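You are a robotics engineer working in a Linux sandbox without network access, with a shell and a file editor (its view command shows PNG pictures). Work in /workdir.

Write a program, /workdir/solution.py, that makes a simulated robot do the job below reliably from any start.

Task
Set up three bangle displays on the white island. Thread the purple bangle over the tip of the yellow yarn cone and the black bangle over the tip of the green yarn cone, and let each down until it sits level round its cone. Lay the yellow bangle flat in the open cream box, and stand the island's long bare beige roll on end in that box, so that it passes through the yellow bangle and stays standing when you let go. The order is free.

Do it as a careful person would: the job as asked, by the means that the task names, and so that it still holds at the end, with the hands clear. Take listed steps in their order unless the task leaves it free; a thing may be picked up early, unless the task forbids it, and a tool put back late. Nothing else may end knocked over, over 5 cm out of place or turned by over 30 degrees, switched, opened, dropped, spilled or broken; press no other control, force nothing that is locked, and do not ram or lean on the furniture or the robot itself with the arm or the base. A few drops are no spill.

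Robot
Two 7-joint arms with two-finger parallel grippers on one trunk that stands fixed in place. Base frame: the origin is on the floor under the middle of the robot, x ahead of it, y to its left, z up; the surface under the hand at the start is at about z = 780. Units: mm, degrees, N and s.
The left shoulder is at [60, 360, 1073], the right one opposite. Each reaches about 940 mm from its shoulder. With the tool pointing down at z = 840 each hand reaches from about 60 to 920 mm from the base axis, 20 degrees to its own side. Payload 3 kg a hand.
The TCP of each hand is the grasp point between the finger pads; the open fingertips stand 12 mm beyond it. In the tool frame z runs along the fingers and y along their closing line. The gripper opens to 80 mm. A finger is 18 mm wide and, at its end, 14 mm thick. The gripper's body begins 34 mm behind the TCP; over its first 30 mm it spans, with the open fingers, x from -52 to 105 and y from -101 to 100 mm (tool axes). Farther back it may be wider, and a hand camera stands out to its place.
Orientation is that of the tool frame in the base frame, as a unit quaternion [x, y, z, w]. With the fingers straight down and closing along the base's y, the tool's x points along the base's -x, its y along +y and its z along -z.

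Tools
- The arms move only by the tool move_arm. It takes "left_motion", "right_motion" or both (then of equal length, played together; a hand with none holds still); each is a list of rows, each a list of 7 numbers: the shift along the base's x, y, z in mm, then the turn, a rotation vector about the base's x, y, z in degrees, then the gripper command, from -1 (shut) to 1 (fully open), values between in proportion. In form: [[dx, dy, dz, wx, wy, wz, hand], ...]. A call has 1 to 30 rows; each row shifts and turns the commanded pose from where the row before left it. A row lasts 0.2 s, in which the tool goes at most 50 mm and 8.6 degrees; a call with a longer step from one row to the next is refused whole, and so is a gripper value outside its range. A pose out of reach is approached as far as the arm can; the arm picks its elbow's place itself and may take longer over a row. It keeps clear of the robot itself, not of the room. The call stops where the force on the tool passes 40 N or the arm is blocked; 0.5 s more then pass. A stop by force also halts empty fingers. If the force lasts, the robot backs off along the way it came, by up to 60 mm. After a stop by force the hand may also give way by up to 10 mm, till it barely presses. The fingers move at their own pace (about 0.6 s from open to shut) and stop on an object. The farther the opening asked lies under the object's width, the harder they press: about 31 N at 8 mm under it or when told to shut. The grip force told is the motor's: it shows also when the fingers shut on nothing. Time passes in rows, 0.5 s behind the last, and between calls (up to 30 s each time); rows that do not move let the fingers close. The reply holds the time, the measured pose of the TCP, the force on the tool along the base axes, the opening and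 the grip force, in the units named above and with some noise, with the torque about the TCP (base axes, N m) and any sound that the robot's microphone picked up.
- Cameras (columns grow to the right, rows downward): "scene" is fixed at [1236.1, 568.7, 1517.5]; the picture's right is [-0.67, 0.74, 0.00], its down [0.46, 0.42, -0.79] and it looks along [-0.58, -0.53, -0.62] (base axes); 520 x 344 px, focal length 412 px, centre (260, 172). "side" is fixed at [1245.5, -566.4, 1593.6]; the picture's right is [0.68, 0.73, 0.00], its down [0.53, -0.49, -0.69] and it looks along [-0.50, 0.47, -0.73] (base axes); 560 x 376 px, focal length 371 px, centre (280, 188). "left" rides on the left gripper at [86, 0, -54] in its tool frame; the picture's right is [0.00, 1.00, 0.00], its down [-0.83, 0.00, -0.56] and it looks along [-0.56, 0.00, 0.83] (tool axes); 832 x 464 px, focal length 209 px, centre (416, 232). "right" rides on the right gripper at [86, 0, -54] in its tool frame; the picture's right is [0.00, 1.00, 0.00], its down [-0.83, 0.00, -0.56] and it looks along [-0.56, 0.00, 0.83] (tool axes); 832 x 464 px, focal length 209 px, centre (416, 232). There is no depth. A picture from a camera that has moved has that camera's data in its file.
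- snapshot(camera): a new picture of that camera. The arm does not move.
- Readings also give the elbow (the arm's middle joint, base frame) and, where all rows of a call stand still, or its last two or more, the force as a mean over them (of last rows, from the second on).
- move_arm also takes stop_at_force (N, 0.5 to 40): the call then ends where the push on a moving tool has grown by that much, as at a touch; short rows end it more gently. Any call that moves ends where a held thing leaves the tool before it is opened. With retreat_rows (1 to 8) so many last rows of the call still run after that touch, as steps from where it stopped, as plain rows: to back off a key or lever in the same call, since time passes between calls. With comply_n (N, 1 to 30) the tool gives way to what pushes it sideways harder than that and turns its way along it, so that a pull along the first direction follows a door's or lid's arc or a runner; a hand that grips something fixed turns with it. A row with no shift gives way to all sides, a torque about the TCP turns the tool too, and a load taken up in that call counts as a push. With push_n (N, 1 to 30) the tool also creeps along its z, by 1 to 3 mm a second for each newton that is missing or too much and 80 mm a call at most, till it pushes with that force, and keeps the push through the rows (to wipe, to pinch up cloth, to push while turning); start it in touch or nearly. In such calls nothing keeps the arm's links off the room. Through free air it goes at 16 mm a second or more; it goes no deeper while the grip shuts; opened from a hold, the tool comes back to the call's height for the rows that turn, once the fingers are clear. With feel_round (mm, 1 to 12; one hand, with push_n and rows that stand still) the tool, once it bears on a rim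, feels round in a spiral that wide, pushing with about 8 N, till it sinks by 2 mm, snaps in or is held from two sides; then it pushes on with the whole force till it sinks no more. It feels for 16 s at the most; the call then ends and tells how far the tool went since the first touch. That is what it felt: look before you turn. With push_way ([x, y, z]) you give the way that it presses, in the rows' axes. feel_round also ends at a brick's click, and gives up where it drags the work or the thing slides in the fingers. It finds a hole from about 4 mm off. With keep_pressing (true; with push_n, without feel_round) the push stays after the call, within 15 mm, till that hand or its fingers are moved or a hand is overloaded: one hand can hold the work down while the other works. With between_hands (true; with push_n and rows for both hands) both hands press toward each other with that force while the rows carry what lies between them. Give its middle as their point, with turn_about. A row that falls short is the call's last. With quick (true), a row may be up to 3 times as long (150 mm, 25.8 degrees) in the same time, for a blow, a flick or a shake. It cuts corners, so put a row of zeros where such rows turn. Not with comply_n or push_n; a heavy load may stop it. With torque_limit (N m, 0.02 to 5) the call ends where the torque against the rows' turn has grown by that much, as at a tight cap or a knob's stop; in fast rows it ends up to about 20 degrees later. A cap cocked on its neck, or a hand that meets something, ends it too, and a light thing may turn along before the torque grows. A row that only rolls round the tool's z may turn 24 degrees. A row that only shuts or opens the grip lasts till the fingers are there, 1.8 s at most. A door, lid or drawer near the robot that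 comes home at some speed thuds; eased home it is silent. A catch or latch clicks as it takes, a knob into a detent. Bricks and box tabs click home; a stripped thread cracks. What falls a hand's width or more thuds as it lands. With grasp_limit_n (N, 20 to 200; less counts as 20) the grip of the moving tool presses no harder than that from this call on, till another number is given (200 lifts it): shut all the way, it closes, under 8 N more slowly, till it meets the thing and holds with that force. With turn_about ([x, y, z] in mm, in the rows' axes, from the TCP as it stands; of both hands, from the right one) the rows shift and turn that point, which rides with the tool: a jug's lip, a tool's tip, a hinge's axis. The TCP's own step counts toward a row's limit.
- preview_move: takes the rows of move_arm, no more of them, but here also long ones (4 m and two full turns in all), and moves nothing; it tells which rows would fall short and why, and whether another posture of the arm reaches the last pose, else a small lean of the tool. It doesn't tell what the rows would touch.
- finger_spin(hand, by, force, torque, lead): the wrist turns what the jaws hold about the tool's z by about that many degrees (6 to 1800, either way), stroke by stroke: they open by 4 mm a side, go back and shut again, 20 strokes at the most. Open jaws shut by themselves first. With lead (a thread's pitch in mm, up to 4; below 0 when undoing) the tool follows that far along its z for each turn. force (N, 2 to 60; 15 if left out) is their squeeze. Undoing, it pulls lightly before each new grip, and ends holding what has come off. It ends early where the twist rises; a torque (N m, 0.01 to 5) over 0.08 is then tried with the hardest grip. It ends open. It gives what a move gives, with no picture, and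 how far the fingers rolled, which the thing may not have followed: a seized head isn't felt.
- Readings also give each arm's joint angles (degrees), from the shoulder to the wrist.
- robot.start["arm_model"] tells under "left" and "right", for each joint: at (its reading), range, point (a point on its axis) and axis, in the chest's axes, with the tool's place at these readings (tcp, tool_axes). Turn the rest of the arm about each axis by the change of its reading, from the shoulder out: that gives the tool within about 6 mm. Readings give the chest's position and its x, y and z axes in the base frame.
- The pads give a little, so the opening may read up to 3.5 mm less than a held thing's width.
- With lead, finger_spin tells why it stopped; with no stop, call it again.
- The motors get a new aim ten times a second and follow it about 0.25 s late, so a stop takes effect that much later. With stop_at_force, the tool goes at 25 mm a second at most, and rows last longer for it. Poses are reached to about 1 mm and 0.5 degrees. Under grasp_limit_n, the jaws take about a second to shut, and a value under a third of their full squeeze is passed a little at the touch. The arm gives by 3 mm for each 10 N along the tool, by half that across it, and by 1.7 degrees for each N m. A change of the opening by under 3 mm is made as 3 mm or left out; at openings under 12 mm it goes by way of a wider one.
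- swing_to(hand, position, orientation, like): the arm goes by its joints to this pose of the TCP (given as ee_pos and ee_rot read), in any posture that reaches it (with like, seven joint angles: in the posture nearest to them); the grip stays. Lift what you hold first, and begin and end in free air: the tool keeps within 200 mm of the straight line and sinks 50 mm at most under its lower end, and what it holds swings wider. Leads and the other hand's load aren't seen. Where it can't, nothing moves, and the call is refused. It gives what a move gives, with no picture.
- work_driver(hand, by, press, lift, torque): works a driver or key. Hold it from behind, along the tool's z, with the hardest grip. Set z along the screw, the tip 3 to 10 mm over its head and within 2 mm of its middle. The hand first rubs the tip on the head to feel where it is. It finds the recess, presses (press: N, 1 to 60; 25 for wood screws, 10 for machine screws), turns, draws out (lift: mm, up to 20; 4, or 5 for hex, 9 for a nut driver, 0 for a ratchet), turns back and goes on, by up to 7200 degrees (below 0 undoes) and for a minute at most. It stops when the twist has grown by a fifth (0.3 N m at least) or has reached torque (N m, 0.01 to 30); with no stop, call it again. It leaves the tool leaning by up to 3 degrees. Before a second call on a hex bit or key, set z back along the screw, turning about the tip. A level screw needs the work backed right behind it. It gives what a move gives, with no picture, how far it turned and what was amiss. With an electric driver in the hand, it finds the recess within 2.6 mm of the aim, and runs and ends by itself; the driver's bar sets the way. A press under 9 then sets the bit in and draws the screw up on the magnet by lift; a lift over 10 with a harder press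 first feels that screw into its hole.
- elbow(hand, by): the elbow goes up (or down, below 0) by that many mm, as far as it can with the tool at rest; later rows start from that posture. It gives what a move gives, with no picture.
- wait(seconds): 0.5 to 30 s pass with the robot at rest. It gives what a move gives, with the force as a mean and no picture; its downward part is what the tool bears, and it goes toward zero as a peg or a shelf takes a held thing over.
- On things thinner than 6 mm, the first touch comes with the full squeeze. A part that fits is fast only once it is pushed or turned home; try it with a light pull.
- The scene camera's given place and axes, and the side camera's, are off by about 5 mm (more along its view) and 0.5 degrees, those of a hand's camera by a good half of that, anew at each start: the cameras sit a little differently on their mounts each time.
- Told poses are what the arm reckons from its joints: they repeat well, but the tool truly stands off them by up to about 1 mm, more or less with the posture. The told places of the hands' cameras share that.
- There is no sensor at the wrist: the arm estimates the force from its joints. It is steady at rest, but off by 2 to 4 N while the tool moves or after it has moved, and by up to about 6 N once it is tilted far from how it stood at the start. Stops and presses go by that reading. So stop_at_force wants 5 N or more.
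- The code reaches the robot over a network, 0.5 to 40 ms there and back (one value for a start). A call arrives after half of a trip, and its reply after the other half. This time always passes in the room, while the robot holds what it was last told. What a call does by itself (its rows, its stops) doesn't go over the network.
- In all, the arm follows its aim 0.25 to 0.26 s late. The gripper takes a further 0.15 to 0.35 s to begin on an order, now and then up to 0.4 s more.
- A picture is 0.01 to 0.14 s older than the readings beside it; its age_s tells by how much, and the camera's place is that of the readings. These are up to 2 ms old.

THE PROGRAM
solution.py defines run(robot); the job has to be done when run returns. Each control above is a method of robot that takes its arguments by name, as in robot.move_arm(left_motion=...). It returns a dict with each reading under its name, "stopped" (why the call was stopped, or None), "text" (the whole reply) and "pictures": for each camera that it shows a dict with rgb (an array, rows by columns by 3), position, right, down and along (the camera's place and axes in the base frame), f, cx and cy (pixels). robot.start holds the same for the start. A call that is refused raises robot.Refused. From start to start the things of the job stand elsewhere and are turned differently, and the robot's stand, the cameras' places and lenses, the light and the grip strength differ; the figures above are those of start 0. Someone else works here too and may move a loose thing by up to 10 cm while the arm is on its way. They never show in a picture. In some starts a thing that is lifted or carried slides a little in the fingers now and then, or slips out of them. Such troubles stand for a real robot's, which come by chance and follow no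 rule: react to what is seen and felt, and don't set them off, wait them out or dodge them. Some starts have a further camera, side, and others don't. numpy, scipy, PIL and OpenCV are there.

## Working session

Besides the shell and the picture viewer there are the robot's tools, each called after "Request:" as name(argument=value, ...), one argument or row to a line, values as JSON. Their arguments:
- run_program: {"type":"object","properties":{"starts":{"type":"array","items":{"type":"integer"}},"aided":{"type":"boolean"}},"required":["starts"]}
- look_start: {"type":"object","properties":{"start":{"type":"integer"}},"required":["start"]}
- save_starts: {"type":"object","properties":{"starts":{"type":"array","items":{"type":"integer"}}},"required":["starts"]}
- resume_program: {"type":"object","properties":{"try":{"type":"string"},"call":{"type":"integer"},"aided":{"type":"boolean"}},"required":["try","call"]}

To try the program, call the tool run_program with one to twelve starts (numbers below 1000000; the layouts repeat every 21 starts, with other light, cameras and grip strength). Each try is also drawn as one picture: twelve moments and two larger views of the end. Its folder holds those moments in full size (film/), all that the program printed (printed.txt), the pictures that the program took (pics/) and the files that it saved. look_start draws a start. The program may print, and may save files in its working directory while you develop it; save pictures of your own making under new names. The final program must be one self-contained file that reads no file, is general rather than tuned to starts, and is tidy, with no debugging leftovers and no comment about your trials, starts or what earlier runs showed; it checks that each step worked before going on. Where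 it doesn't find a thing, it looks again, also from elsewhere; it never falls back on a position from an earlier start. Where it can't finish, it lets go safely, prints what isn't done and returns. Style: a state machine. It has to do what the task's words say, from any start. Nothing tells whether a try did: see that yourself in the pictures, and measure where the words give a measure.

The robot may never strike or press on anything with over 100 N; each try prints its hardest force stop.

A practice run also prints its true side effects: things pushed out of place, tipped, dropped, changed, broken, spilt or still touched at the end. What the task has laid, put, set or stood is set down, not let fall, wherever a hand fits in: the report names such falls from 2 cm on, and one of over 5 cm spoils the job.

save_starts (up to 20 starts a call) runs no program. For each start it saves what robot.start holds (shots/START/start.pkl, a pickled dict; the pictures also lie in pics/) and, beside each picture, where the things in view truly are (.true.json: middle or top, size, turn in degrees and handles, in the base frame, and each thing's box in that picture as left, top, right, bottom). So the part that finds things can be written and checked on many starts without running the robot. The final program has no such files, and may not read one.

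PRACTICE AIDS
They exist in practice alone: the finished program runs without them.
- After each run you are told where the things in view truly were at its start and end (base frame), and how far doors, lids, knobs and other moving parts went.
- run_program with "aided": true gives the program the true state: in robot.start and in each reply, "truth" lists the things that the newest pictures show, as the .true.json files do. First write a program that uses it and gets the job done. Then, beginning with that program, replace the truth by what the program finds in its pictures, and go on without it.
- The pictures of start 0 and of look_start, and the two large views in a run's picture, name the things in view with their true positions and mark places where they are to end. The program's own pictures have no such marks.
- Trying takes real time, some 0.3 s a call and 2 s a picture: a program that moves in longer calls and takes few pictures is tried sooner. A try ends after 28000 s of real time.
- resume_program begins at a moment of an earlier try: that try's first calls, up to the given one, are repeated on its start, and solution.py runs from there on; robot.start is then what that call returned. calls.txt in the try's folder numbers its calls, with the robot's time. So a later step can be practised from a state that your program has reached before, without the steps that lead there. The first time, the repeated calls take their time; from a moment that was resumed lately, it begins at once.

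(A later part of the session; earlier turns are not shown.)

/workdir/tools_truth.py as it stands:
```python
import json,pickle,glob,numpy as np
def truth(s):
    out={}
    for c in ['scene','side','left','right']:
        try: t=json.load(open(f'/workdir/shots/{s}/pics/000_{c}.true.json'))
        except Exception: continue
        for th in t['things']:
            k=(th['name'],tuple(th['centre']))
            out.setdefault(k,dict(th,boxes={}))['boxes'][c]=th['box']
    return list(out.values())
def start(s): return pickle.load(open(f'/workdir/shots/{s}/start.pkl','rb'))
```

```bash
cd /workdir; sed -i "s/=th\['box'\]/=th.get('box')/" tools_truth.py
python3 -c "
from tools_truth import *
for s in range(0,24):
    d=start(s)
    print('==',s,list(d['pictures']),d['left_ee_pos'],d['right_ee_pos'],d['chest position'], d['pictures']['scene']['position'],d['pictures']['scene']['f'],d['pictures']['left']['f'],d['pictures']['left']['rgb'].shape)
    for t in truth(s):
        if 'size' in t and 'leather' not in t['name']: print('   ',t['name'],t['centre'],t['size'],t['yaw'],t['foot_top_z'])
"
```

```text
== 0 ['scene', 'right', 'left', 'side'] [596.4, 148.5, 1155.7] [592.9, -338.3, 1102.9] [-0.0, 0.1, 1072.9] [1236.1  568.7 1517.5] 411.7 209.0 (464, 832, 3)
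    bangle [768.0, 373.0, 788.0] [78.0, 78.0, 16.0] -121.0 [780.0, 796.0]
    yarn cone [837.0, 61.0, 847.0] [78.0, 78.0, 135.0] -102.0 [780.0, 915.0]
    bangle [821.0, -458.0, 788.0] [78.0, 78.0, 16.0] 64.0 [780.0, 796.0]
    yarn cone [778.0, -323.0, 847.0] [78.0, 78.0, 135.0] 38.0 [780.0, 915.0]
    bangle [518.0, -50.0, 788.0] [78.0, 78.0, 16.0] 95.0 [780.0, 796.0]
    small gift box [804.0, -147.0, 802.0] [110.0, 110.0, 45.0] 91.0 [780.0, 825.0]
    bracelet roll [637.0, -35.0, 801.0] [270.0, 42.0, 42.0] 107.0 [780.0, 822.0]
    bangle [615.0, -400.0, 788.0] [78.0, 78.0, 16.0] -90.0 [780.0, 796.0]
== 1 ['scene', 'right', 'left', 'side'] [587.2, 254.1, 1125.3] [475.6, -203.8, 1078.4] [0.0, 0.1, 1072.8] [1239.6 -299.2 1751.6] 329.8 209.0 (464, 832, 3)
    bangle [879.0, 341.0, 788.0] [78.0, 78.0, 16.0] 30.0 [780.0, 796.0]
    yarn cone [859.0, -2.0, 847.0] [78.0, 78.0, 135.0] 136.0 [780.0, 915.0]
    bangle [914.0, -408.0, 788.0] [78.0, 78.0, 16.0] 104.0 [780.0, 796.0]
    yarn cone [711.0, -244.0, 847.0] [78.0, 78.0, 135.0] 115.0 [780.0, 915.0]
    bangle [789.0, 135.0, 788.0] [78.0, 78.0, 16.0] -108.0 [780.0, 796.0]
    small gift box [717.0, -43.0, 802.0] [110.0, 110.0, 45.0] -21.0 [780.0, 825.0]
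    bracelet roll [519.0, -148.0, 801.0] [270.0, 42.0, 42.0] 65.0 [780.0, 822.0]
    bangle [628.0, -400.0, 788.0] [78.0, 78.0, 16.0] -90.0 [780.0, 796.0]
== 2 ['scene', 'right', 'left', 'side'] [613.2, 231.6, 1083.6] [546.0, -215.3, 1056.1] [0.0, 0.1, 1072.9] [ 982.3  457.9 1633.4] 371.6 209.0 (464, 832, 3)
    bangle [644.0, 268.0, 788.0] [78.0, 78.0, 16.0] -34.0 [780.0, 796.0]
    yarn cone [915.0, 216.0, 847.0] [78.0, 78.0, 135.0] 154.0 [780.0, 915.0]
    bangle [748.0, -354.0, 788.0] [78.0, 78.0, 16.0] -119.0 [780.0, 796.0]
    yarn cone [742.0, -197.0, 847.0] [78.0, 78.0, 135.0] -148.0 [780.0, 915.0]
    bangle [696.0, 90.0, 788.0] [78.0, 78.0, 16.0] -139.0 [780.0, 796.0]
    small gift box [635.0, -55.0, 802.0] [110.0, 110.0, 45.0] -90.0 [780.0, 825.0]
    bracelet roll [517.0, -141.0, 801.0] [270.0, 42.0, 42.0] -102.0 [780.0, 822.0]
    bangle [538.0, -400.0, 788.0] [78.0, 78.0, 16.0] -90.0 [780.0, 796.0]
== 3 ['scene', 'right', 'left', 'side'] [602.7, 216.2, 1157.9] [540.0, -212.3, 1055.9] [0.1, 0.1, 1073.0] [ 932.3 -806.3 1586. ] 320.4 209.0 (464, 832, 3)
    bangle [680.0, 394.0, 788.0] [78.0, 78.0, 16.0] -95.0 [780.0, 796.0]
    yarn cone [668.0, 95.0, 847.0] [78.0, 78.0, 135.0] -178.0 [780.0, 915.0]
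    bangle [608.0, -545.0, 788.0] [78.0, 78.0, 16.0] -75.0 [780.0, 796.0]
    yarn cone [759.0, -84.0, 847.0] [78.0, 78.0, 135.0] -48.0 [780.0, 915.0]
    bangle [731.0, 207.0, 788.0] [78.0, 78.0, 16.0] 23.0 [780.0, 796.0]
    small gift box [781.0, 43.0, 802.0] [110.0, 110.0, 45.0] 95.0 [780.0, 825.0]
    bracelet roll [509.0, -100.0, 801.0] [270.0, 42.0, 42.0] -90.0 [780.0, 822.0]
    bangle [529.0, -400.0, 788.0] [78.0, 78.0, 16.0] -90.0 [780.0, 796.0]
== 4 ['scene', 'right', 'left', 'side'] [571.6, 250.2, 1081.4] [545.6, -164.8, 1063.1] [-0.1, -0.0, 1073.1] [1101.1  484.8 1764.2] 420.7 209.0 (464, 832, 3)
    bangle [668.0, 462.0, 788.0] [78.0, 78.0, 16.0] 159.0 [780.0, 796.0]
    yarn cone [833.0, 14.0, 847.0] [78.0, 78.0, 135.0] 22.0 [780.0, 915.0]
    bangle [858.0, -336.0, 788.0] [78.0, 78.0, 16.0] 24.0 [780.0, 796.0]
    yarn cone [662.0, -153.0, 847.0] [78.0, 78.0, 135.0] 44.0 [780.0, 915.0]
    bangle [645.0, 147.0, 788.0] [78.0, 78.0, 16.0] -40.0 [780.0, 796.0]
    small gift box [692.0, -15.0, 802.0] [110.0, 110.0, 45.0] 104.0 [780.0, 825.0]
    bracelet roll [550.0, -50.0, 801.0] [270.0, 42.0, 42.0] -90.0 [780.0, 822.0]
    bangle [570.0, -350.0, 788.0] [78.0, 78.0, 16.0] -90.0 [780.0, 796.0]
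== 5 ['scene', 'right', 'left', 'side'] [544.5, 173.8, 1124.9] [501.1, -249.9, 1123.6] [0.0, -0.1, 1073.2] [1280.1 -118.8 1692. ] 472.6 209.0 (464, 832, 3)
    bangle [804.0, 259.0, 788.0] [78.0, 78.0, 16.0] -73.0 [780.0, 796.0]
    yarn cone [788.0, -8.0, 847.0] [78.0, 78.0, 135.0] 179.0 [780.0, 915.0]
    bangle [735.0, -445.0, 788.0] [78.0, 78.0, 16.0] 41.0 [780.0, 796.0]
    yarn cone [856.0, -113.0, 847.0] [78.0, 78.0, 135.0] 84.0 [780.0, 915.0]
    bangle [506.0, 290.0, 788.0] [78.0, 78.0, 16.0] -115.0 [780.0, 796.0]
    small gift box [660.0, -66.0, 802.0] [110.0, 110.0, 45.0] 11.0 [780.0, 825.0]
    bracelet roll [507.0, -56.0, 801.0] [270.0, 42.0, 42.0] -75.0 [780.0, 822.0]
    bangle [580.0, -359.0, 788.0] [78.0, 78.0, 16.0] -90.0 [780.0, 796.0]
== 6 ['scene', 'right', 'left', 'side'] [560.5, 125.8, 1077.3] [544.6, -338.2, 1093.0] [0.2, 0.1, 1073.0] [1480.7  -26.2 1513.3] 429.3 209.0 (464, 832, 3)
    bangle [684.0, 309.0, 788.0] [78.0, 78.0, 16.0] 151.0 [780.0, 796.0]
    yarn cone [780.0, 194.0, 847.0] [78.0, 78.0, 135.0] 87.0 [780.0, 915.0]
    bangle [790.0, -428.0, 788.0] [78.0, 78.0, 16.0] 80.0 [780.0, 796.0]
    yarn cone [920.0, -412.0, 847.0] [78.0, 78.0, 135.0] -50.0 [780.0, 915.0]
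    bangle [654.0, 129.0, 788.0] [78.0, 78.0, 16.0] 20.0 [780.0, 796.0]
    small gift box [671.0, -208.0, 802.0] [110.0, 110.0, 45.0] -28.0 [780.0, 825.0]
    bracelet roll [573.0, -16.0, 801.0] [270.0, 42.0, 42.0] 175.0 [780.0, 822.0]
    bangle [490.0, -400.0, 788.0] [78.0, 78.0, 16.0] -90.0 [780.0, 796.0]
    sunglasses [870.0, -48.0, 804.0] [128.0, 30.0, 48.0] -78.0 [780.0, 828.0]
== 7 ['scene', 'right', 'left', 'side'] [580.7, 217.3, 1081.1] [439.2, -299.0, 1089.3] [0.0, 0.1, 1072.8] [1220.   -63.6 1676.3] 442.1 209.0 (464, 832, 3)
    bangle [684.0, 97.0, 788.0] [78.0, 78.0, 16.0] 71.0 [780.0, 796.0]
    yarn cone [802.0, -144.0, 847.0] [78.0, 78.0, 135.0] -164.0 [780.0, 915.0]
    bangle [661.0, -305.0, 788.0] [78.0, 78.0, 16.0] 116.0 [780.0, 796.0]
    yarn cone [861.0, -428.0, 847.0] [78.0, 78.0, 135.0] 15.0 [780.0, 915.0]
    bangle [612.0, 210.0, 788.0] [78.0, 78.0, 16.0] 8.0 [780.0, 796.0]
    small gift box [852.0, 11.0, 802.0] [110.0, 110.0, 45.0] -9.0 [780.0, 825.0]
    bracelet roll [565.0, -150.0, 801.0] [270.0, 42.0, 42.0] -90.0 [780.0, 822.0]
    bangle [585.0, -450.0, 788.0] [78.0, 78.0, 16.0] -90.0 [780.0, 796.0]
== 8 ['scene', 'right', 'left', 'side'] [498.2, 229.4, 1134.7] [584.0, -192.4, 1136.1] [-0.1, 0.0, 1073.0] [1240.1   22.9 1695.3] 416.5 209.0 (464, 832, 3)
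    bangle [834.0, 393.0, 788.0] [78.0, 78.0, 16.0] 23.0 [780.0, 796.0]
    yarn cone [873.0, 238.0, 847.0] [78.0, 78.0, 135.0] -170.0 [780.0, 915.0]
    bangle [618.0, -304.0, 788.0] [78.0, 78.0, 16.0] -86.0 [780.0, 796.0]
    yarn cone [816.0, -308.0, 847.0] [78.0, 78.0, 135.0] -102.0 [780.0, 915.0]
    bangle [710.0, 318.0, 788.0] [78.0, 78.0, 16.0] 154.0 [780.0, 796.0]
    small gift box [809.0, 52.0, 802.0] [110.0, 110.0, 45.0] -165.0 [780.0, 825.0]
    bracelet roll [522.0, -194.0, 801.0] [270.0, 42.0, 42.0] 91.0 [780.0, 822.0]
    bangle [546.0, -400.0, 788.0] [78.0, 78.0, 16.0] -90.0 [780.0, 796.0]
== 9 ['scene', 'right', 'left', 'side'] [619.2, 220.8, 1123.3] [556.5, -174.6, 1140.3] [-0.2, 0.1, 1073.0] [1353.8  361.9 1445.5] 472.6 209.0 (464, 832, 3)
    bangle [719.0, 230.0, 788.0] [78.0, 78.0, 16.0] 57.0 [780.0, 796.0]
    yarn cone [839.0, 223.0, 847.0] [78.0, 78.0, 135.0] 146.0 [780.0, 915.0]
    bangle [627.0, -202.0, 788.0] [78.0, 78.0, 16.0] -26.0 [780.0, 796.0]
    yarn cone [682.0, -379.0, 847.0] [78.0, 78.0, 135.0] -69.0 [780.0, 915.0]
    bangle [525.0, 345.0, 788.0] [78.0, 78.0, 16.0] 92.0 [780.0, 796.0]
    small gift box [789.0, -6.0, 802.0] [110.0, 110.0, 45.0] 159.0 [780.0, 825.0]
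    bracelet roll [540.0, 18.0, 801.0] [270.0, 42.0, 42.0] -141.0 [780.0, 822.0]
    bangle [580.0, -310.0, 788.0] [78.0, 78.0, 16.0] -90.0 [780.0, 796.0]
== 10 ['scene', 'right', 'left', 'side'] [587.3, 214.2, 1145.0] [545.6, -283.6, 1098.5] [-0.0, 0.0, 1073.0] [1069.6  558.5 1664.1] 382.5 209.0 (464, 832, 3)
    bangle [665.0, 466.0, 788.0] [78.0, 78.0, 16.0] 83.0 [780.0, 796.0]
    yarn cone [635.0, 315.0, 847.0] [78.0, 78.0, 135.0] -35.0 [780.0, 915.0]
    bangle [526.0, -487.0, 788.0] [78.0, 78.0, 16.0] 51.0 [780.0, 796.0]
    yarn cone [739.0, -425.0, 847.0] [78.0, 78.0, 135.0] -74.0 [780.0, 915.0]
    bangle [673.0, 192.0, 788.0] [78.0, 78.0, 16.0] -147.0 [780.0, 796.0]
    small gift box [651.0, 20.0, 802.0] [110.0, 110.0, 45.0] -23.0 [780.0, 825.0]
    bracelet roll [698.0, -142.0, 801.0] [270.0, 42.0, 42.0] -2.0 [780.0, 822.0]
    bangle [529.0, -350.0, 788.0] [78.0, 78.0, 16.0] -90.0 [780.0, 796.0]
== 11 ['scene', 'right', 'left', 'side'] [483.4, 185.9, 1102.7] [511.3, -296.2, 1086.5] [-0.1, 0.0, 1073.2] [1232.   518.4 1520.3] 369.9 209.0 (464, 832, 3)
    bangle [842.0, 312.0, 788.0] [78.0, 78.0, 16.0] 100.0 [780.0, 796.0]
    yarn cone [709.0, 173.0, 847.0] [78.0, 78.0, 135.0] 179.0 [780.0, 915.0]
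    bangle [638.0, -128.0, 788.0] [78.0, 78.0, 16.0] -83.0 [780.0, 796.0]
    yarn cone [924.0, -425.0, 847.0] [78.0, 78.0, 135.0] 127.0 [780.0, 915.0]
    bangle [542.0, 287.0, 788.0] [78.0, 78.0, 16.0] -24.0 [780.0, 796.0]
    small gift box [571.0, -273.0, 802.0] [110.0, 110.0, 45.0] 173.0 [780.0, 825.0]
    bracelet roll [471.0, -228.0, 801.0] [270.0, 42.0, 42.0] -90.0 [780.0, 822.0]
    bangle [580.0, -430.0, 788.0] [78.0, 78.0, 16.0] -90.0 [780.0, 796.0]
== 12 ['scene', 'right', 'left', 'side'] [569.5, 104.3, 1156.5] [595.8, -339.5, 1073.3] [-0.1, -0.0, 1073.1] [1279.8  269.8 1663.6] 380.5 209.0 (464, 832, 3)
    bangle [667.0, 330.0, 788.0] [78.0, 78.0, 16.0] 14.0 [780.0, 796.0]
    yarn cone [861.0, 149.0, 847.0] [78.0, 78.0, 135.0] 130.0 [780.0, 915.0]
    bangle [875.0, -374.0, 788.0] [78.0, 78.0, 16.0] -30.0 [780.0, 796.0]
    yarn cone [845.0, -536.0, 847.0] [78.0, 78.0, 135.0] 24.0 [780.0, 915.0]
    bangle [501.0, 35.0, 788.0] [78.0, 78.0, 16.0] 28.0 [780.0, 796.0]
    small gift box [855.0, -184.0, 802.0] [110.0, 110.0, 45.0] 10.0 [780.0, 825.0]
    bracelet roll [571.0, -183.0, 801.0] [270.0, 42.0, 42.0] 100.0 [780.0, 822.0]
    bangle [621.0, -450.0, 788.0] [78.0, 78.0, 16.0] -90.0 [780.0, 796.0]
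== 13 ['scene', 'right', 'left', 'side'] [441.7, 322.7, 1141.4] [665.1, -158.4, 1059.5] [0.1, -0.1, 1073.1] [1242.6  336.6 1452.5] 386.2 209.0 (464, 832, 3)
    bangle [780.0, 336.0, 788.0] [78.0, 78.0, 16.0] -86.0 [780.0, 796.0]
    yarn cone [635.0, 288.0, 847.0] [78.0, 78.0, 135.0] -161.0 [780.0, 915.0]
    bangle [773.0, -119.0, 788.0] [78.0, 78.0, 16.0] 8.0 [780.0, 796.0]
    yarn cone [659.0, -144.0, 847.0] [78.0, 78.0, 135.0] 85.0 [780.0, 915.0]
    bangle [492.0, 313.0, 788.0] [78.0, 78.0, 16.0] -27.0 [780.0, 796.0]
    small gift box [676.0, 17.0, 802.0] [110.0, 110.0, 45.0] -169.0 [780.0, 825.0]
    bracelet roll [479.0, 106.0, 801.0] [270.0, 42.0, 42.0] 85.0 [780.0, 822.0]
    bangle [530.0, -350.0, 788.0] [78.0, 78.0, 16.0] -90.0 [780.0, 796.0]
    sunglasses [910.0, 2.0, 804.0] [128.0, 30.0, 48.0] -78.0 [780.0, 828.0]
    earring holder [948.0, -160.0, 800.0] [40.0, 21.0, 40.0] -100.0 [780.0, 820.0]
== 14 ['scene', 'right', 'left', 'side'] [540.5, 225.3, 1142.8] [473.5, -205.0, 1099.5] [-0.0, -0.2, 1072.9] [ 767.8  659.9 1571.5] 330.1 209.0 (464, 832, 3)
    bangle [765.0, 252.0, 788.0] [78.0, 78.0, 16.0] -46.0 [780.0, 796.0]
    yarn cone [906.0, 338.0, 847.0] [78.0, 78.0, 135.0] -18.0 [780.0, 915.0]
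    bangle [586.0, -156.0, 788.0] [78.0, 78.0, 16.0] -180.0 [780.0, 796.0]
    yarn cone [834.0, -302.0, 847.0] [78.0, 78.0, 135.0] -173.0 [780.0, 915.0]
    bangle [510.0, 113.0, 788.0] [78.0, 78.0, 16.0] -149.0 [780.0, 796.0]
    small gift box [774.0, -49.0, 802.0] [110.0, 110.0, 45.0] -144.0 [780.0, 825.0]
    bracelet roll [475.0, -100.0, 801.0] [270.0, 42.0, 42.0] -94.0 [780.0, 822.0]
    bangle [511.0, -350.0, 788.0] [78.0, 78.0, 16.0] -90.0 [780.0, 796.0]
== 15 ['scene', 'right', 'left', 'side'] [617.2, 280.7, 1069.6] [681.5, -148.8, 1108.5] [-0.0, -0.0, 1073.0] [1361.2 -147.  1621.7] 462.8 209.0 (464, 832, 3)
    bangle [679.0, 195.0, 788.0] [78.0, 78.0, 16.0] 108.0 [780.0, 796.0]
    yarn cone [817.0, 254.0, 847.0] [78.0, 78.0, 135.0] 82.0 [780.0, 915.0]
    bangle [654.0, -257.0, 788.0] [78.0, 78.0, 16.0] -128.0 [780.0, 796.0]
    yarn cone [918.0, -315.0, 847.0] [78.0, 78.0, 135.0] -67.0 [780.0, 915.0]
    bangle [644.0, 412.0, 788.0] [78.0, 78.0, 16.0] -54.0 [780.0, 796.0]
    small gift box [795.0, 93.0, 802.0] [110.0, 110.0, 45.0] -1.0 [780.0, 825.0]
    bracelet roll [446.0, 109.0, 801.0] [270.0, 42.0, 42.0] -71.0 [780.0, 822.0]
    bangle [530.0, -297.0, 788.0] [78.0, 78.0, 16.0] -90.0 [780.0, 796.0]
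    earring holder [898.0, -60.0, 800.0] [40.0, 21.0, 40.0] -100.0 [780.0, 820.0]
    sunglasses [910.0, 55.0, 804.0] [128.0, 30.0, 48.0] -78.0 [780.0, 828.0]
== 16 ['scene', 'right', 'left', 'side'] [641.2, 251.9, 1111.6] [531.4, -189.2, 1058.1] [-0.0, 0.0, 1073.0] [1198.9  381.5 1616.1] 353.9 209.0 (464, 832, 3)
    bangle [654.0, 241.0, 788.0] [78.0, 78.0, 16.0] -11.0 [780.0, 796.0]
    yarn cone [942.0, 298.0, 847.0] [78.0, 78.0, 135.0] -62.0 [780.0, 915.0]
    bangle [834.0, -221.0, 788.0] [78.0, 78.0, 16.0] 96.0 [780.0, 796.0]
    yarn cone [663.0, -292.0, 847.0] [78.0, 78.0, 135.0] 70.0 [780.0, 915.0]
    bangle [552.0, 129.0, 788.0] [78.0, 78.0, 16.0] 95.0 [780.0, 796.0]
    small gift box [736.0, 76.0, 802.0] [110.0, 110.0, 45.0] -1.0 [780.0, 825.0]
    bracelet roll [470.0, 0.0, 801.0] [270.0, 42.0, 42.0] -90.0 [780.0, 822.0]
    bangle [490.0, -300.0, 788.0] [78.0, 78.0, 16.0] -90.0 [780.0, 796.0]
    sunglasses [870.0, 52.0, 804.0] [128.0, 30.0, 48.0] -78.0 [780.0, 828.0]
== 17 ['scene', 'right', 'left', 'side'] [628.0, 178.7, 1104.6] [540.3, -215.8, 1095.4] [0.1, 0.2, 1073.1] [1438.1 -370.4 1440.8] 457.2 209.0 (464, 832, 3)
    bangle [887.0, 384.0, 788.0] [78.0, 78.0, 16.0] 130.0 [780.0, 796.0]
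    yarn cone [866.0, 197.0, 847.0] [78.0, 78.0, 135.0] -12.0 [780.0, 915.0]
    bangle [752.0, -402.0, 788.0] [78.0, 78.0, 16.0] -3.0 [780.0, 796.0]
    yarn cone [715.0, -207.0, 847.0] [78.0, 78.0, 135.0] -94.0 [780.0, 915.0]
    bangle [735.0, 99.0, 788.0] [78.0, 78.0, 16.0] 106.0 [780.0, 796.0]
    small gift box [837.0, -139.0, 802.0] [110.0, 110.0, 45.0] -171.0 [780.0, 825.0]
    bracelet roll [607.0, -156.0, 801.0] [270.0, 42.0, 42.0] 96.0 [780.0, 822.0]
    bangle [610.0, -350.0, 788.0] [78.0, 78.0, 16.0] -90.0 [780.0, 796.0]
== 18 ['scene', 'right', 'left', 'side'] [657.6, 182.9, 1080.0] [516.6, -317.3, 1141.9] [-0.0, 0.0, 1073.1] [1420.5  233.1 1467.6] 472.6 209.0 (464, 832, 3)
    bangle [796.0, 176.0, 788.0] [78.0, 78.0, 16.0] 180.0 [780.0, 796.0]
    yarn cone [871.0, -40.0, 847.0] [78.0, 78.0, 135.0] -165.0 [780.0, 915.0]
    bangle [868.0, -428.0, 788.0] [78.0, 78.0, 16.0] 0.0 [780.0, 796.0]
    yarn cone [660.0, -249.0, 847.0] [78.0, 78.0, 135.0] -105.0 [780.0, 915.0]
    bangle [634.0, 279.0, 788.0] [78.0, 78.0, 16.0] 158.0 [780.0, 796.0]
    small gift box [723.0, -28.0, 802.0] [110.0, 110.0, 45.0] 7.0 [780.0, 825.0]
    bracelet roll [497.0, -245.0, 801.0] [270.0, 42.0, 42.0] -81.0 [780.0, 822.0]
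    bangle [580.0, -444.0, 788.0] [78.0, 78.0, 16.0] -90.0 [780.0, 796.0]
== 19 ['scene', 'right', 'left', 'side'] [512.5, 249.1, 1095.1] [641.8, -167.5, 1071.9] [-0.1, -0.1, 1073.0] [ 964.3  461.3 1753.9] 407.1 209.0 (464, 832, 3)
    bangle [521.0, 456.0, 788.0] [78.0, 78.0, 16.0] -15.0 [780.0, 796.0]
    yarn cone [766.0, 322.0, 847.0] [78.0, 78.0, 135.0] 1.0 [780.0, 915.0]
    bangle [652.0, -331.0, 788.0] [78.0, 78.0, 16.0] 1.0 [780.0, 796.0]
    yarn cone [864.0, -137.0, 847.0] [78.0, 78.0, 135.0] 69.0 [780.0, 915.0]
    bangle [499.0, 250.0, 788.0] [78.0, 78.0, 16.0] 18.0 [780.0, 796.0]
    small gift box [697.0, -30.0, 802.0] [110.0, 110.0, 45.0] 142.0 [780.0, 825.0]
    bracelet roll [561.0, -230.0, 801.0] [270.0, 42.0, 42.0] -177.0 [780.0, 822.0]
    bangle [501.0, -350.0, 788.0] [78.0, 78.0, 16.0] -90.0 [780.0, 796.0]
    sunglasses [881.0, 2.0, 804.0] [128.0, 30.0, 48.0] -78.0 [780.0, 828.0]
    earring holder [948.0, -160.0, 800.0] [40.0, 21.0, 40.0] -100.0 [780.0, 820.0]
== 20 ['scene', 'right', 'left', 'side'] [621.8, 238.5, 1097.8] [616.3, -226.6, 1071.6] [-0.1, 0.2, 1072.9] [1190.9  166.5 1686.7] 406.0 209.0 (464, 832, 3)
    bangle [750.0, 201.0, 788.0] [78.0, 78.0, 16.0] 126.0 [780.0, 796.0]
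    yarn cone [874.0, 255.0, 847.0] [78.0, 78.0, 135.0] -48.0 [780.0, 915.0]
    bangle [642.0, -262.0, 788.0] [78.0, 78.0, 16.0] 2.0 [780.0, 796.0]
    yarn cone [788.0, -214.0, 847.0] [78.0, 78.0, 135.0] -156.0 [780.0, 915.0]
    bangle [542.0, 348.0, 788.0] [78.0, 78.0, 16.0] -146.0 [780.0, 796.0]
    small gift box [662.0, -143.0, 802.0] [110.0, 110.0, 45.0] -171.0 [780.0, 825.0]
    bracelet roll [521.0, 46.0, 801.0] [270.0, 42.0, 42.0] -77.0 [780.0, 822.0]
    bangle [523.0, -400.0, 788.0] [78.0, 78.0, 16.0] -90.0 [780.0, 796.0]
    sunglasses [903.0, -48.0, 804.0] [128.0, 30.0, 48.0] -78.0 [780.0, 828.0]
    earring holder [948.0, -210.0, 800.0] [40.0, 21.0, 40.0] -100.0 [780.0, 820.0]
== 21 ['scene', 'right', 'left', 'side'] [668.9, 202.7, 1118.3] [602.3, -346.5, 1102.6] [-0.1, 0.0, 1072.9] [1329.  -508.1 1556.1] 380.4 209.0 (464, 832, 3)
    bangle [768.0, 373.0, 788.0] [78.0, 78.0, 16.0] -121.0 [780.0, 796.0]
    yarn cone [837.0, 61.0, 847.0] [78.0, 78.0, 135.0] -102.0 [780.0, 915.0]
    bangle [821.0, -458.0, 788.0] [78.0, 78.0, 16.0] 64.0 [780.0, 796.0]
    yarn cone [778.0, -323.0, 847.0] [78.0, 78.0, 135.0] 38.0 [780.0, 915.0]
    bangle [518.0, -50.0, 788.0] [78.0, 78.0, 16.0] 95.0 [780.0, 796.0]
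    small gift box [804.0, -147.0, 802.0] [110.0, 110.0, 45.0] 91.0 [780.0, 825.0]
    bracelet roll [637.0, -35.0, 801.0] [270.0, 42.0, 42.0] 107.0 [780.0, 822.0]
    bangle [615.0, -400.0, 788.0] [78.0, 78.0, 16.0] -90.0 [780.0, 796.0]
== 22 ['scene', 'right', 'left', 'side'] [608.7, 172.7, 1094.6] [584.3, -333.6, 1088.5] [0.1, 0.0, 1072.9] [ 921.8 -688.1 1666.2] 321.3 209.0 (464, 832, 3)
    bangle [879.0, 341.0, 788.0] [78.0, 78.0, 16.0] 30.0 [780.0, 796.0]
    yarn cone [859.0, -2.0, 847.0] [78.0, 78.0, 135.0] 136.0 [780.0, 915.0]
    bangle [914.0, -408.0, 788.0] [78.0, 78.0, 16.0] 104.0 [780.0, 796.0]
    yarn cone [711.0, -244.0, 847.0] [78.0, 78.0, 135.0] 115.0 [780.0, 915.0]
    bangle [789.0, 135.0, 788.0] [78.0, 78.0, 16.0] -108.0 [780.0, 796.0]
    small gift box [717.0, -43.0, 802.0] [110.0, 110.0, 45.0] -21.0 [780.0, 825.0]
    bracelet roll [519.0, -148.0, 801.0] [270.0, 42.0, 42.0] 65.0 [780.0, 822.0]
    bangle [628.0, -400.0, 788.0] [78.0, 78.0, 16.0] -90.0 [780.0, 796.0]
== 23 ['scene', 'right', 'left', 'side'] [573.1, 220.4, 1096.6] [485.1, -176.4, 1100.7] [0.1, 0.1, 1073.1] [1262.8  285.1 1545.1] 401.8 209.0 (464, 832, 3)
    bangle [644.0, 268.0, 788.0] [78.0, 78.0, 16.0] -34.0 [780.0, 796.0]
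    yarn cone [915.0, 216.0, 847.0] [78.0, 78.0, 135.0] 154.0 [780.0, 915.0]
    bangle [748.0, -354.0, 788.0] [78.0, 78.0, 16.0] -119.0 [780.0, 796.0]
    yarn cone [742.0, -197.0, 847.0] [78.0, 78.0, 135.0] -148.0 [780.0, 915.0]
    bangle [696.0, 90.0, 788.0] [78.0, 78.0, 16.0] -139.0 [780.0, 796.0]
    small gift box [635.0, -55.0, 802.0] [110.0, 110.0, 45.0] -90.0 [780.0, 825.0]
    bracelet roll [517.0, -141.0, 801.0] [270.0, 42.0, 42.0] -102.0 [780.0, 822.0]
    bangle [538.0, -400.0, 788.0] [78.0, 78.0, 16.0] -90.0 [780.0, 796.0]
```

```bash
cd /workdir; mkdir -p v; python3 -c "
from tools_truth import *
import cv2
for k,ss in enumerate([range(0,6),range(6,12),range(12,18),range(18,24)]):
    rows=[]
    for s in ss:
        d=start(s)
        rows.append(np.hstack([d['pictures']['right']['rgb'][:380],d['pictures']['left']['rgb'][:380]]))
    cv2.imwrite(f'v/hand{k}.png',np.vstack(rows[:3])[:,:,::-1])
    cv2.imwrite(f'v/hand{k}b.png',np.vstack(rows[3:])[:,:,::-1])
ims=[]
for s in range(12):
    d=start(s); im=d['pictures']['scene']['rgb']; print(im.shape); ims.append(cv2.resize(im,(520,344)))
cv2.imwrite('v/scene.png',np.vstack([np.hstack(ims[i*3:i*3+3]) for i in range(4)])[:,:,::-1])
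for s in range(24,40): print(s,list(start(s)['pictures']))
"
```

```text
(344, 520, 3)
(344, 520, 3)
(344, 520, 3)
(344, 520, 3)
(344, 520, 3)
(344, 520, 3)
(344, 520, 3)
(344, 520, 3)
(344, 520, 3)
(344, 520, 3)
(344, 520, 3)
(344, 520, 3)
24 ['scene', 'right', 'left', 'side']
25 ['scene', 'right', 'left', 'side']
26 ['scene', 'right', 'left', 'side']
27 ['scene', 'right', 'left', 'side']
28 ['scene', 'right', 'left', 'side']
29 ['scene', 'right', 'left', 'side']
30 ['scene', 'right', 'left', 'side']
31 ['scene', 'right', 'left', 'side']
32 ['scene', 'right', 'left', 'side']
33 ['scene', 'right', 'left', 'side']
34 ['scene', 'right', 'left', 'side']
35 ['scene', 'right', 'left', 'side']
36 ['scene', 'right', 'left', 'side']
37 ['scene', 'right', 'left', 'side']
38 ['scene', 'right', 'left', 'side']
39 ['scene', 'right', 'left', 'side']
```

View /workdir/v/hand0.png

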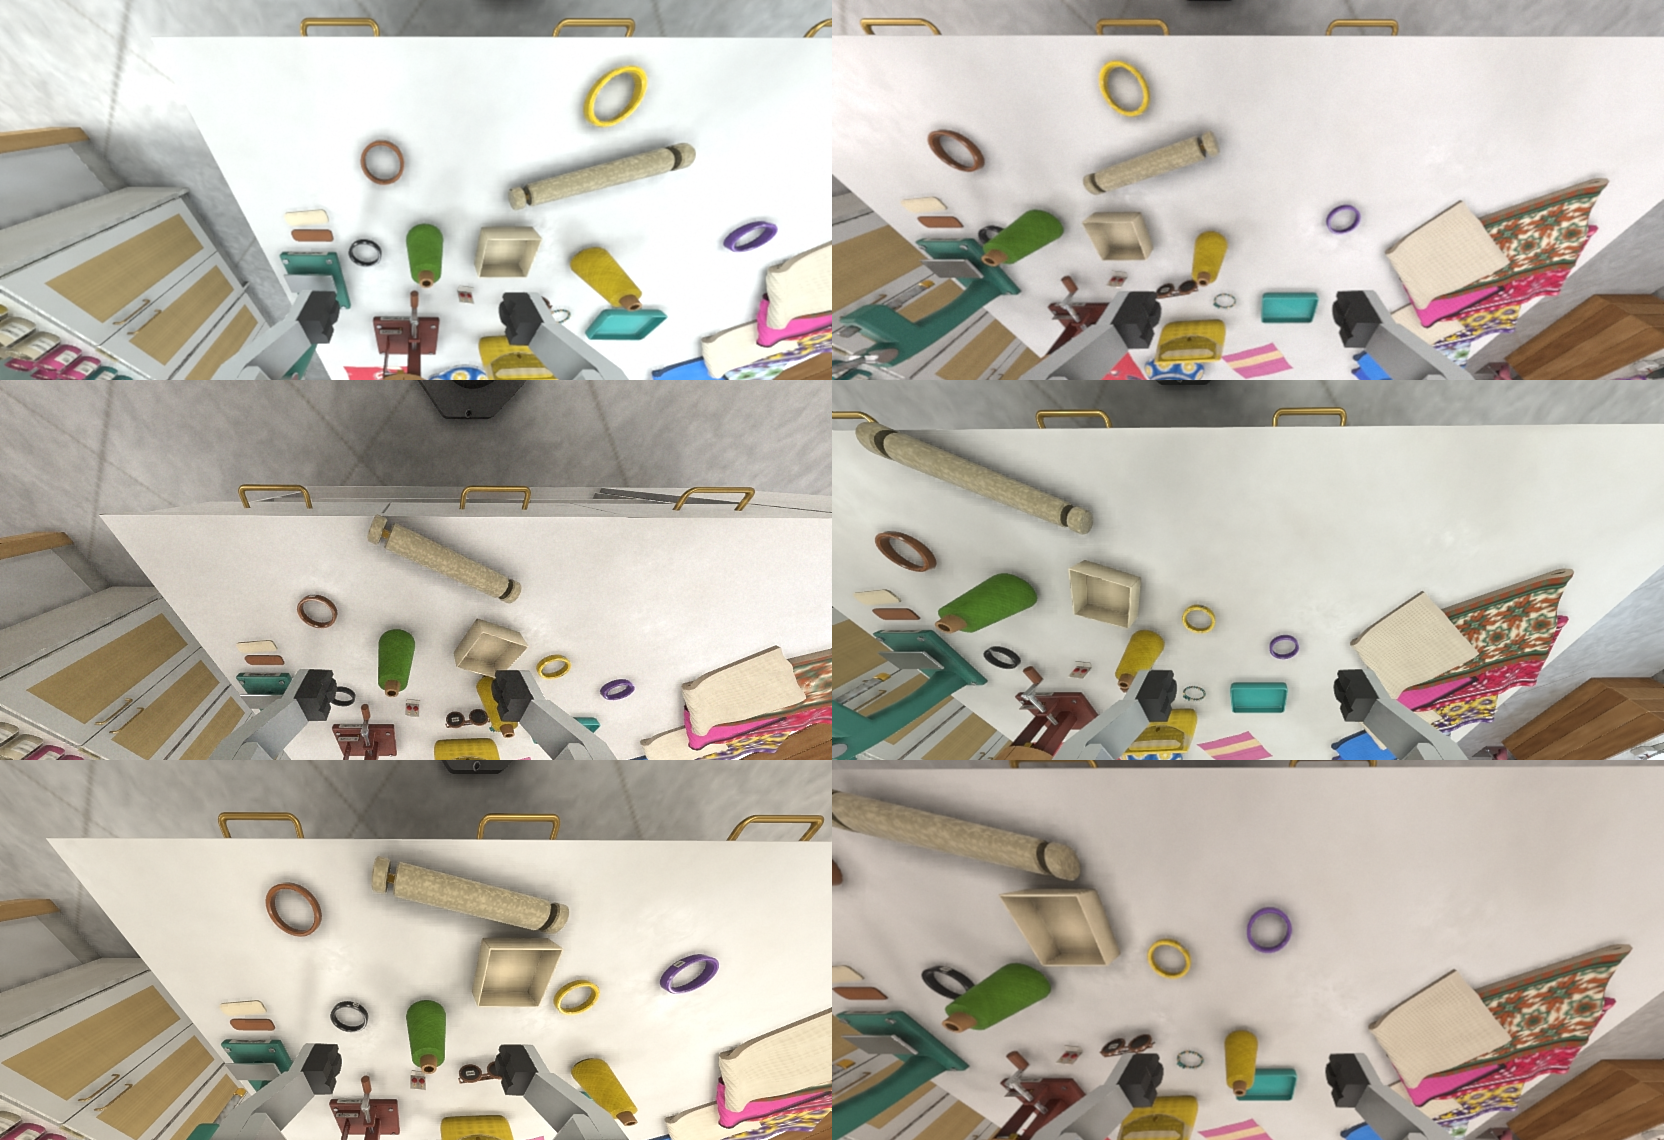

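View /workdir/v/scene.png

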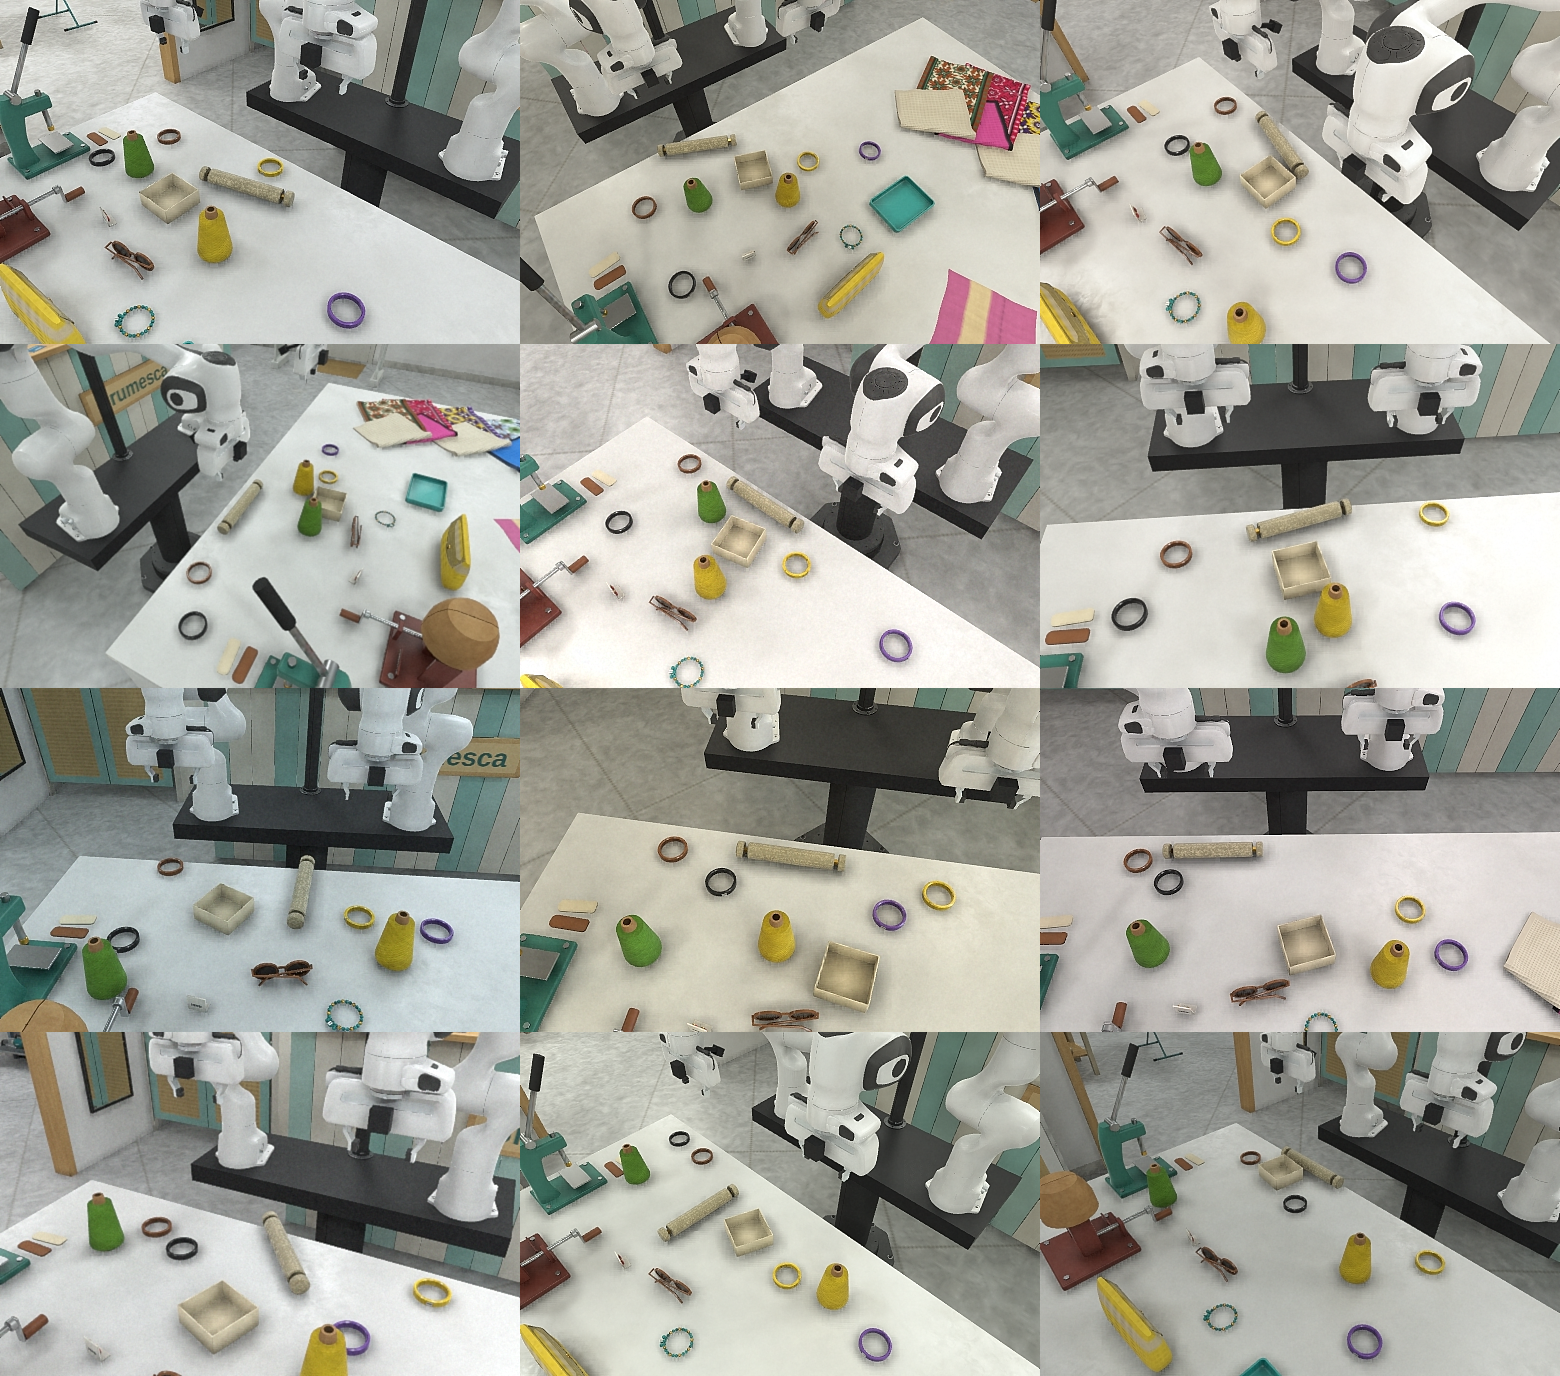

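```bash
cd /workdir; python3 -c "
from tools_truth import *
import cv2
tiles=[]
for name in ['yarn cone','bangle','bracelet roll','small gift box']:
    L=[]
    for s in range(40):
        d=start(s)
        for t in truth(s):
            if t['name']==name:
                for c,b in t['boxes'].items():
                    if b is None: continue
                    im=d['pictures'][c]['rgb']
                    if b[0]<3 or b[1]<3 or b[2]>im.shape[1]-3 or b[3]>im.shape[0]-3: continue
                    L.append(((b[2]-b[0])*(b[3]-b[1])*(1 if c in('left','right') else 2.5),s,c,b))
    L.sort(reverse=True)
    row=[]
    for _,s,c,b in L[:12:2]:
        im=start(s)['pictures'][c]['rgb']
        cx,cy=(b[0]+b[2])//2,(b[1]+b[3])//2; h=max(b[2]-b[0],b[3]-b[1])//2+6
        p=cv2.getRectSubPix(im,(2*h,2*h),(cx,cy))
        row.append(cv2.resize(p,(300,300),interpolation=cv2.INTER_CUBIC))
    tiles.append(np.hstack(row))
cv2.imwrite('v/zoom.png',np.vstack(tiles)[:,:,::-1])
"
```

```text
(no output)
```

View /workdir/v/zoom.png

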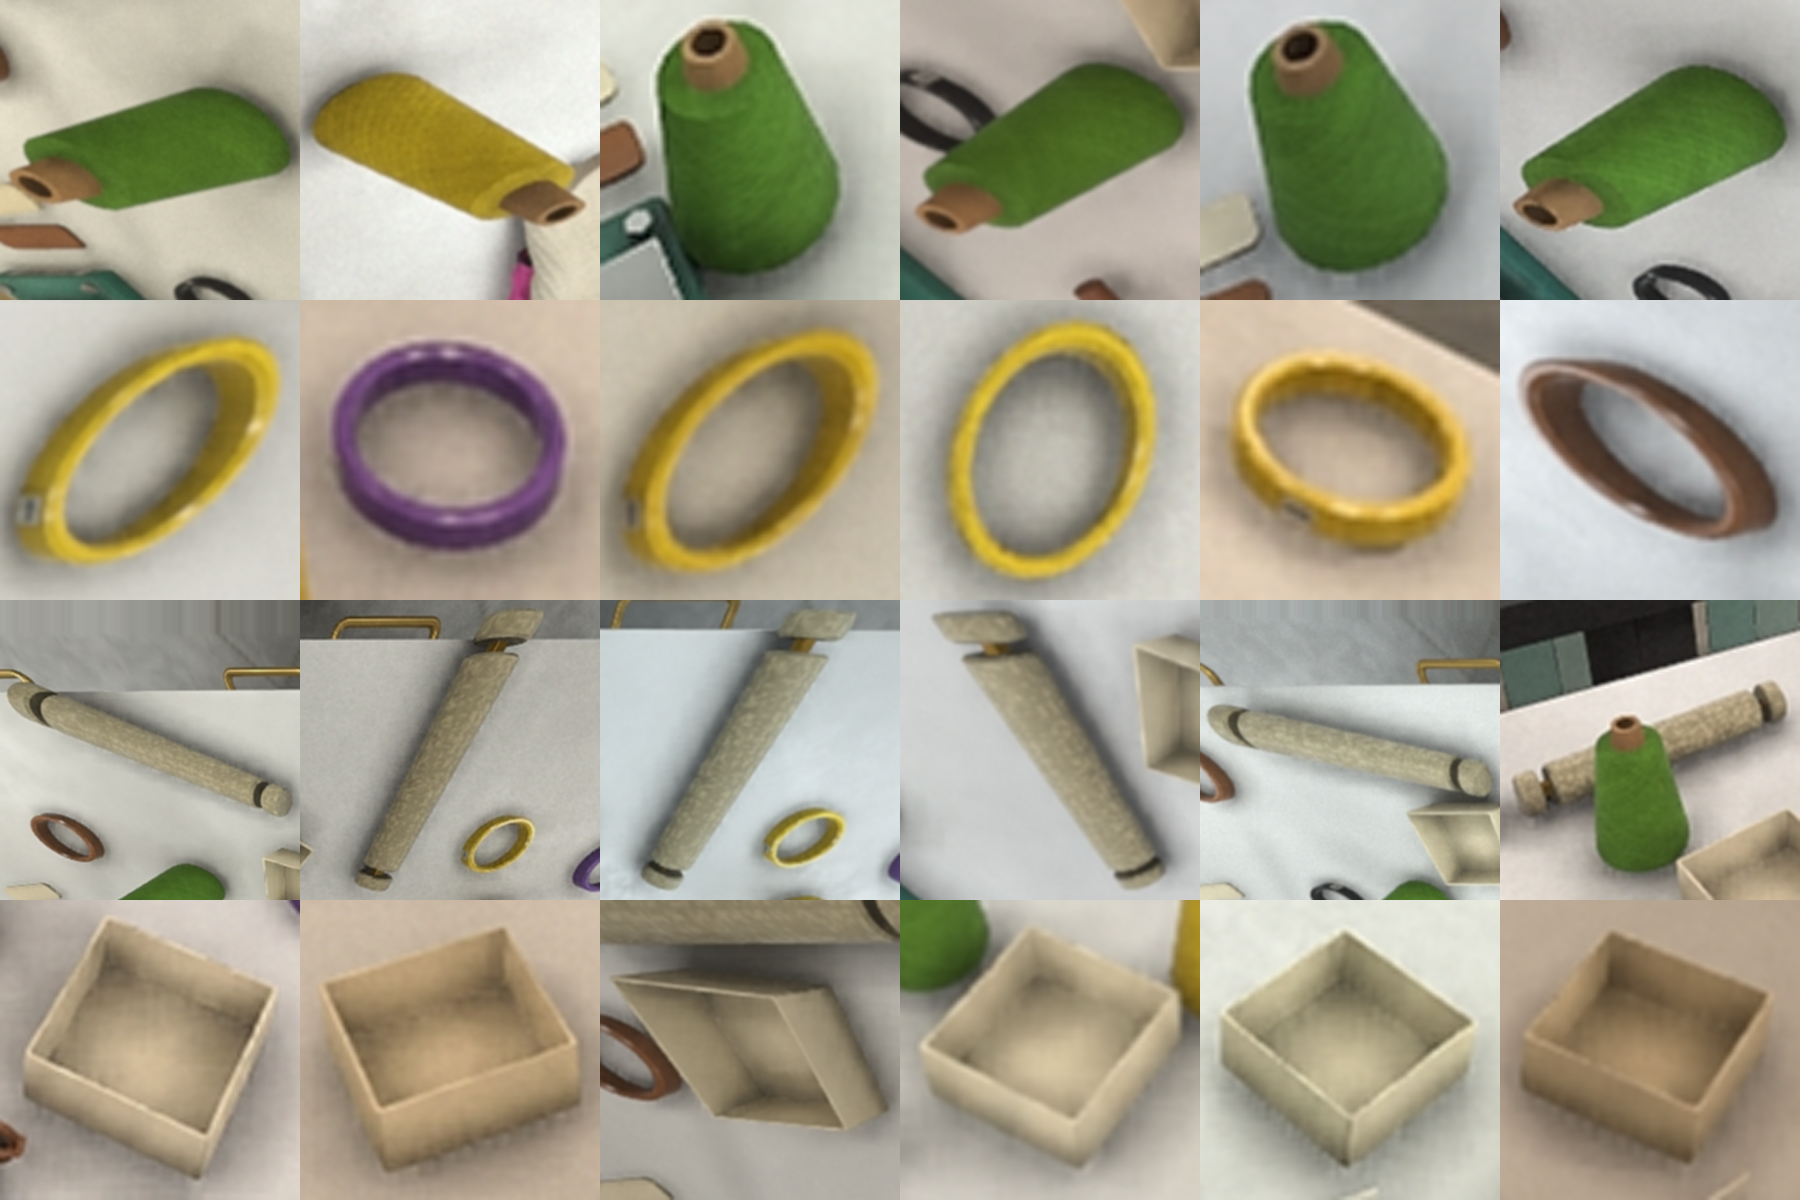

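```bash
cd /workdir; cat > solution.py <<'E'
import numpy as np, os, pickle
from scipy.spatial.transform import Rotation as Rot
def frame(x,z):
    z=np.array(z,float);z/=np.linalg.norm(z);x=np.array(x,float);x-=z*(x@z);x/=np.linalg.norm(x)
    return np.column_stack([x,np.cross(z,x),z])
def run(robot):
    print(os.getcwd(), [m for m in dir(robot) if not m.startswith('_')])
    log=[]
    def sw(h,p,R):
        try:
            r=robot.swing_to(hand=h,position=list(map(float,p)),orientation=Rot.from_matrix(R).as_quat().tolist())
            print(r['text']); return r
        except robot.Refused as e: print('refused',e)
    def snap(c):
        r=robot.snapshot(camera=c); log.append(r); return r
    sw('left',[550,60,1020],frame([-1,0,0],[0,0,-1]))
    sw('right',[550,-120,1100],frame([0,-.56,-.83],[0,.83,-.56]))
    r=snap('right'); print(r.keys()); print(r['text'])
    snap('scene'); snap('side')
    r=robot.move_arm(left_motion=[[0,0,0,0,0,-7.5,1]]*12); print(r.keys(), list(r['pictures'])); print(r['text'])
    snap('right')
    r=robot.move_arm(left_motion=[[0,0,0,0,0,0,-0.8]]*4); print(r['text'])
    snap('right'); snap('left')
    r=robot.move_arm(left_motion=[[0,0,0,0,0,-7.5,1]]*12); print(r['text'])
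    snap('right')
    r=robot.move_arm(left_motion=[[0,0,10,0,0,0,1]]*10); print(r['text'])
    snap('right')
    r=robot.preview_move(left_motion=[[100,0,0,0,-45,0,1],[500,0,0,0,0,0,1]]); print(r)
    pickle.dump(log,open('log.pkl','wb'))
E
```

```text
(no output)
```

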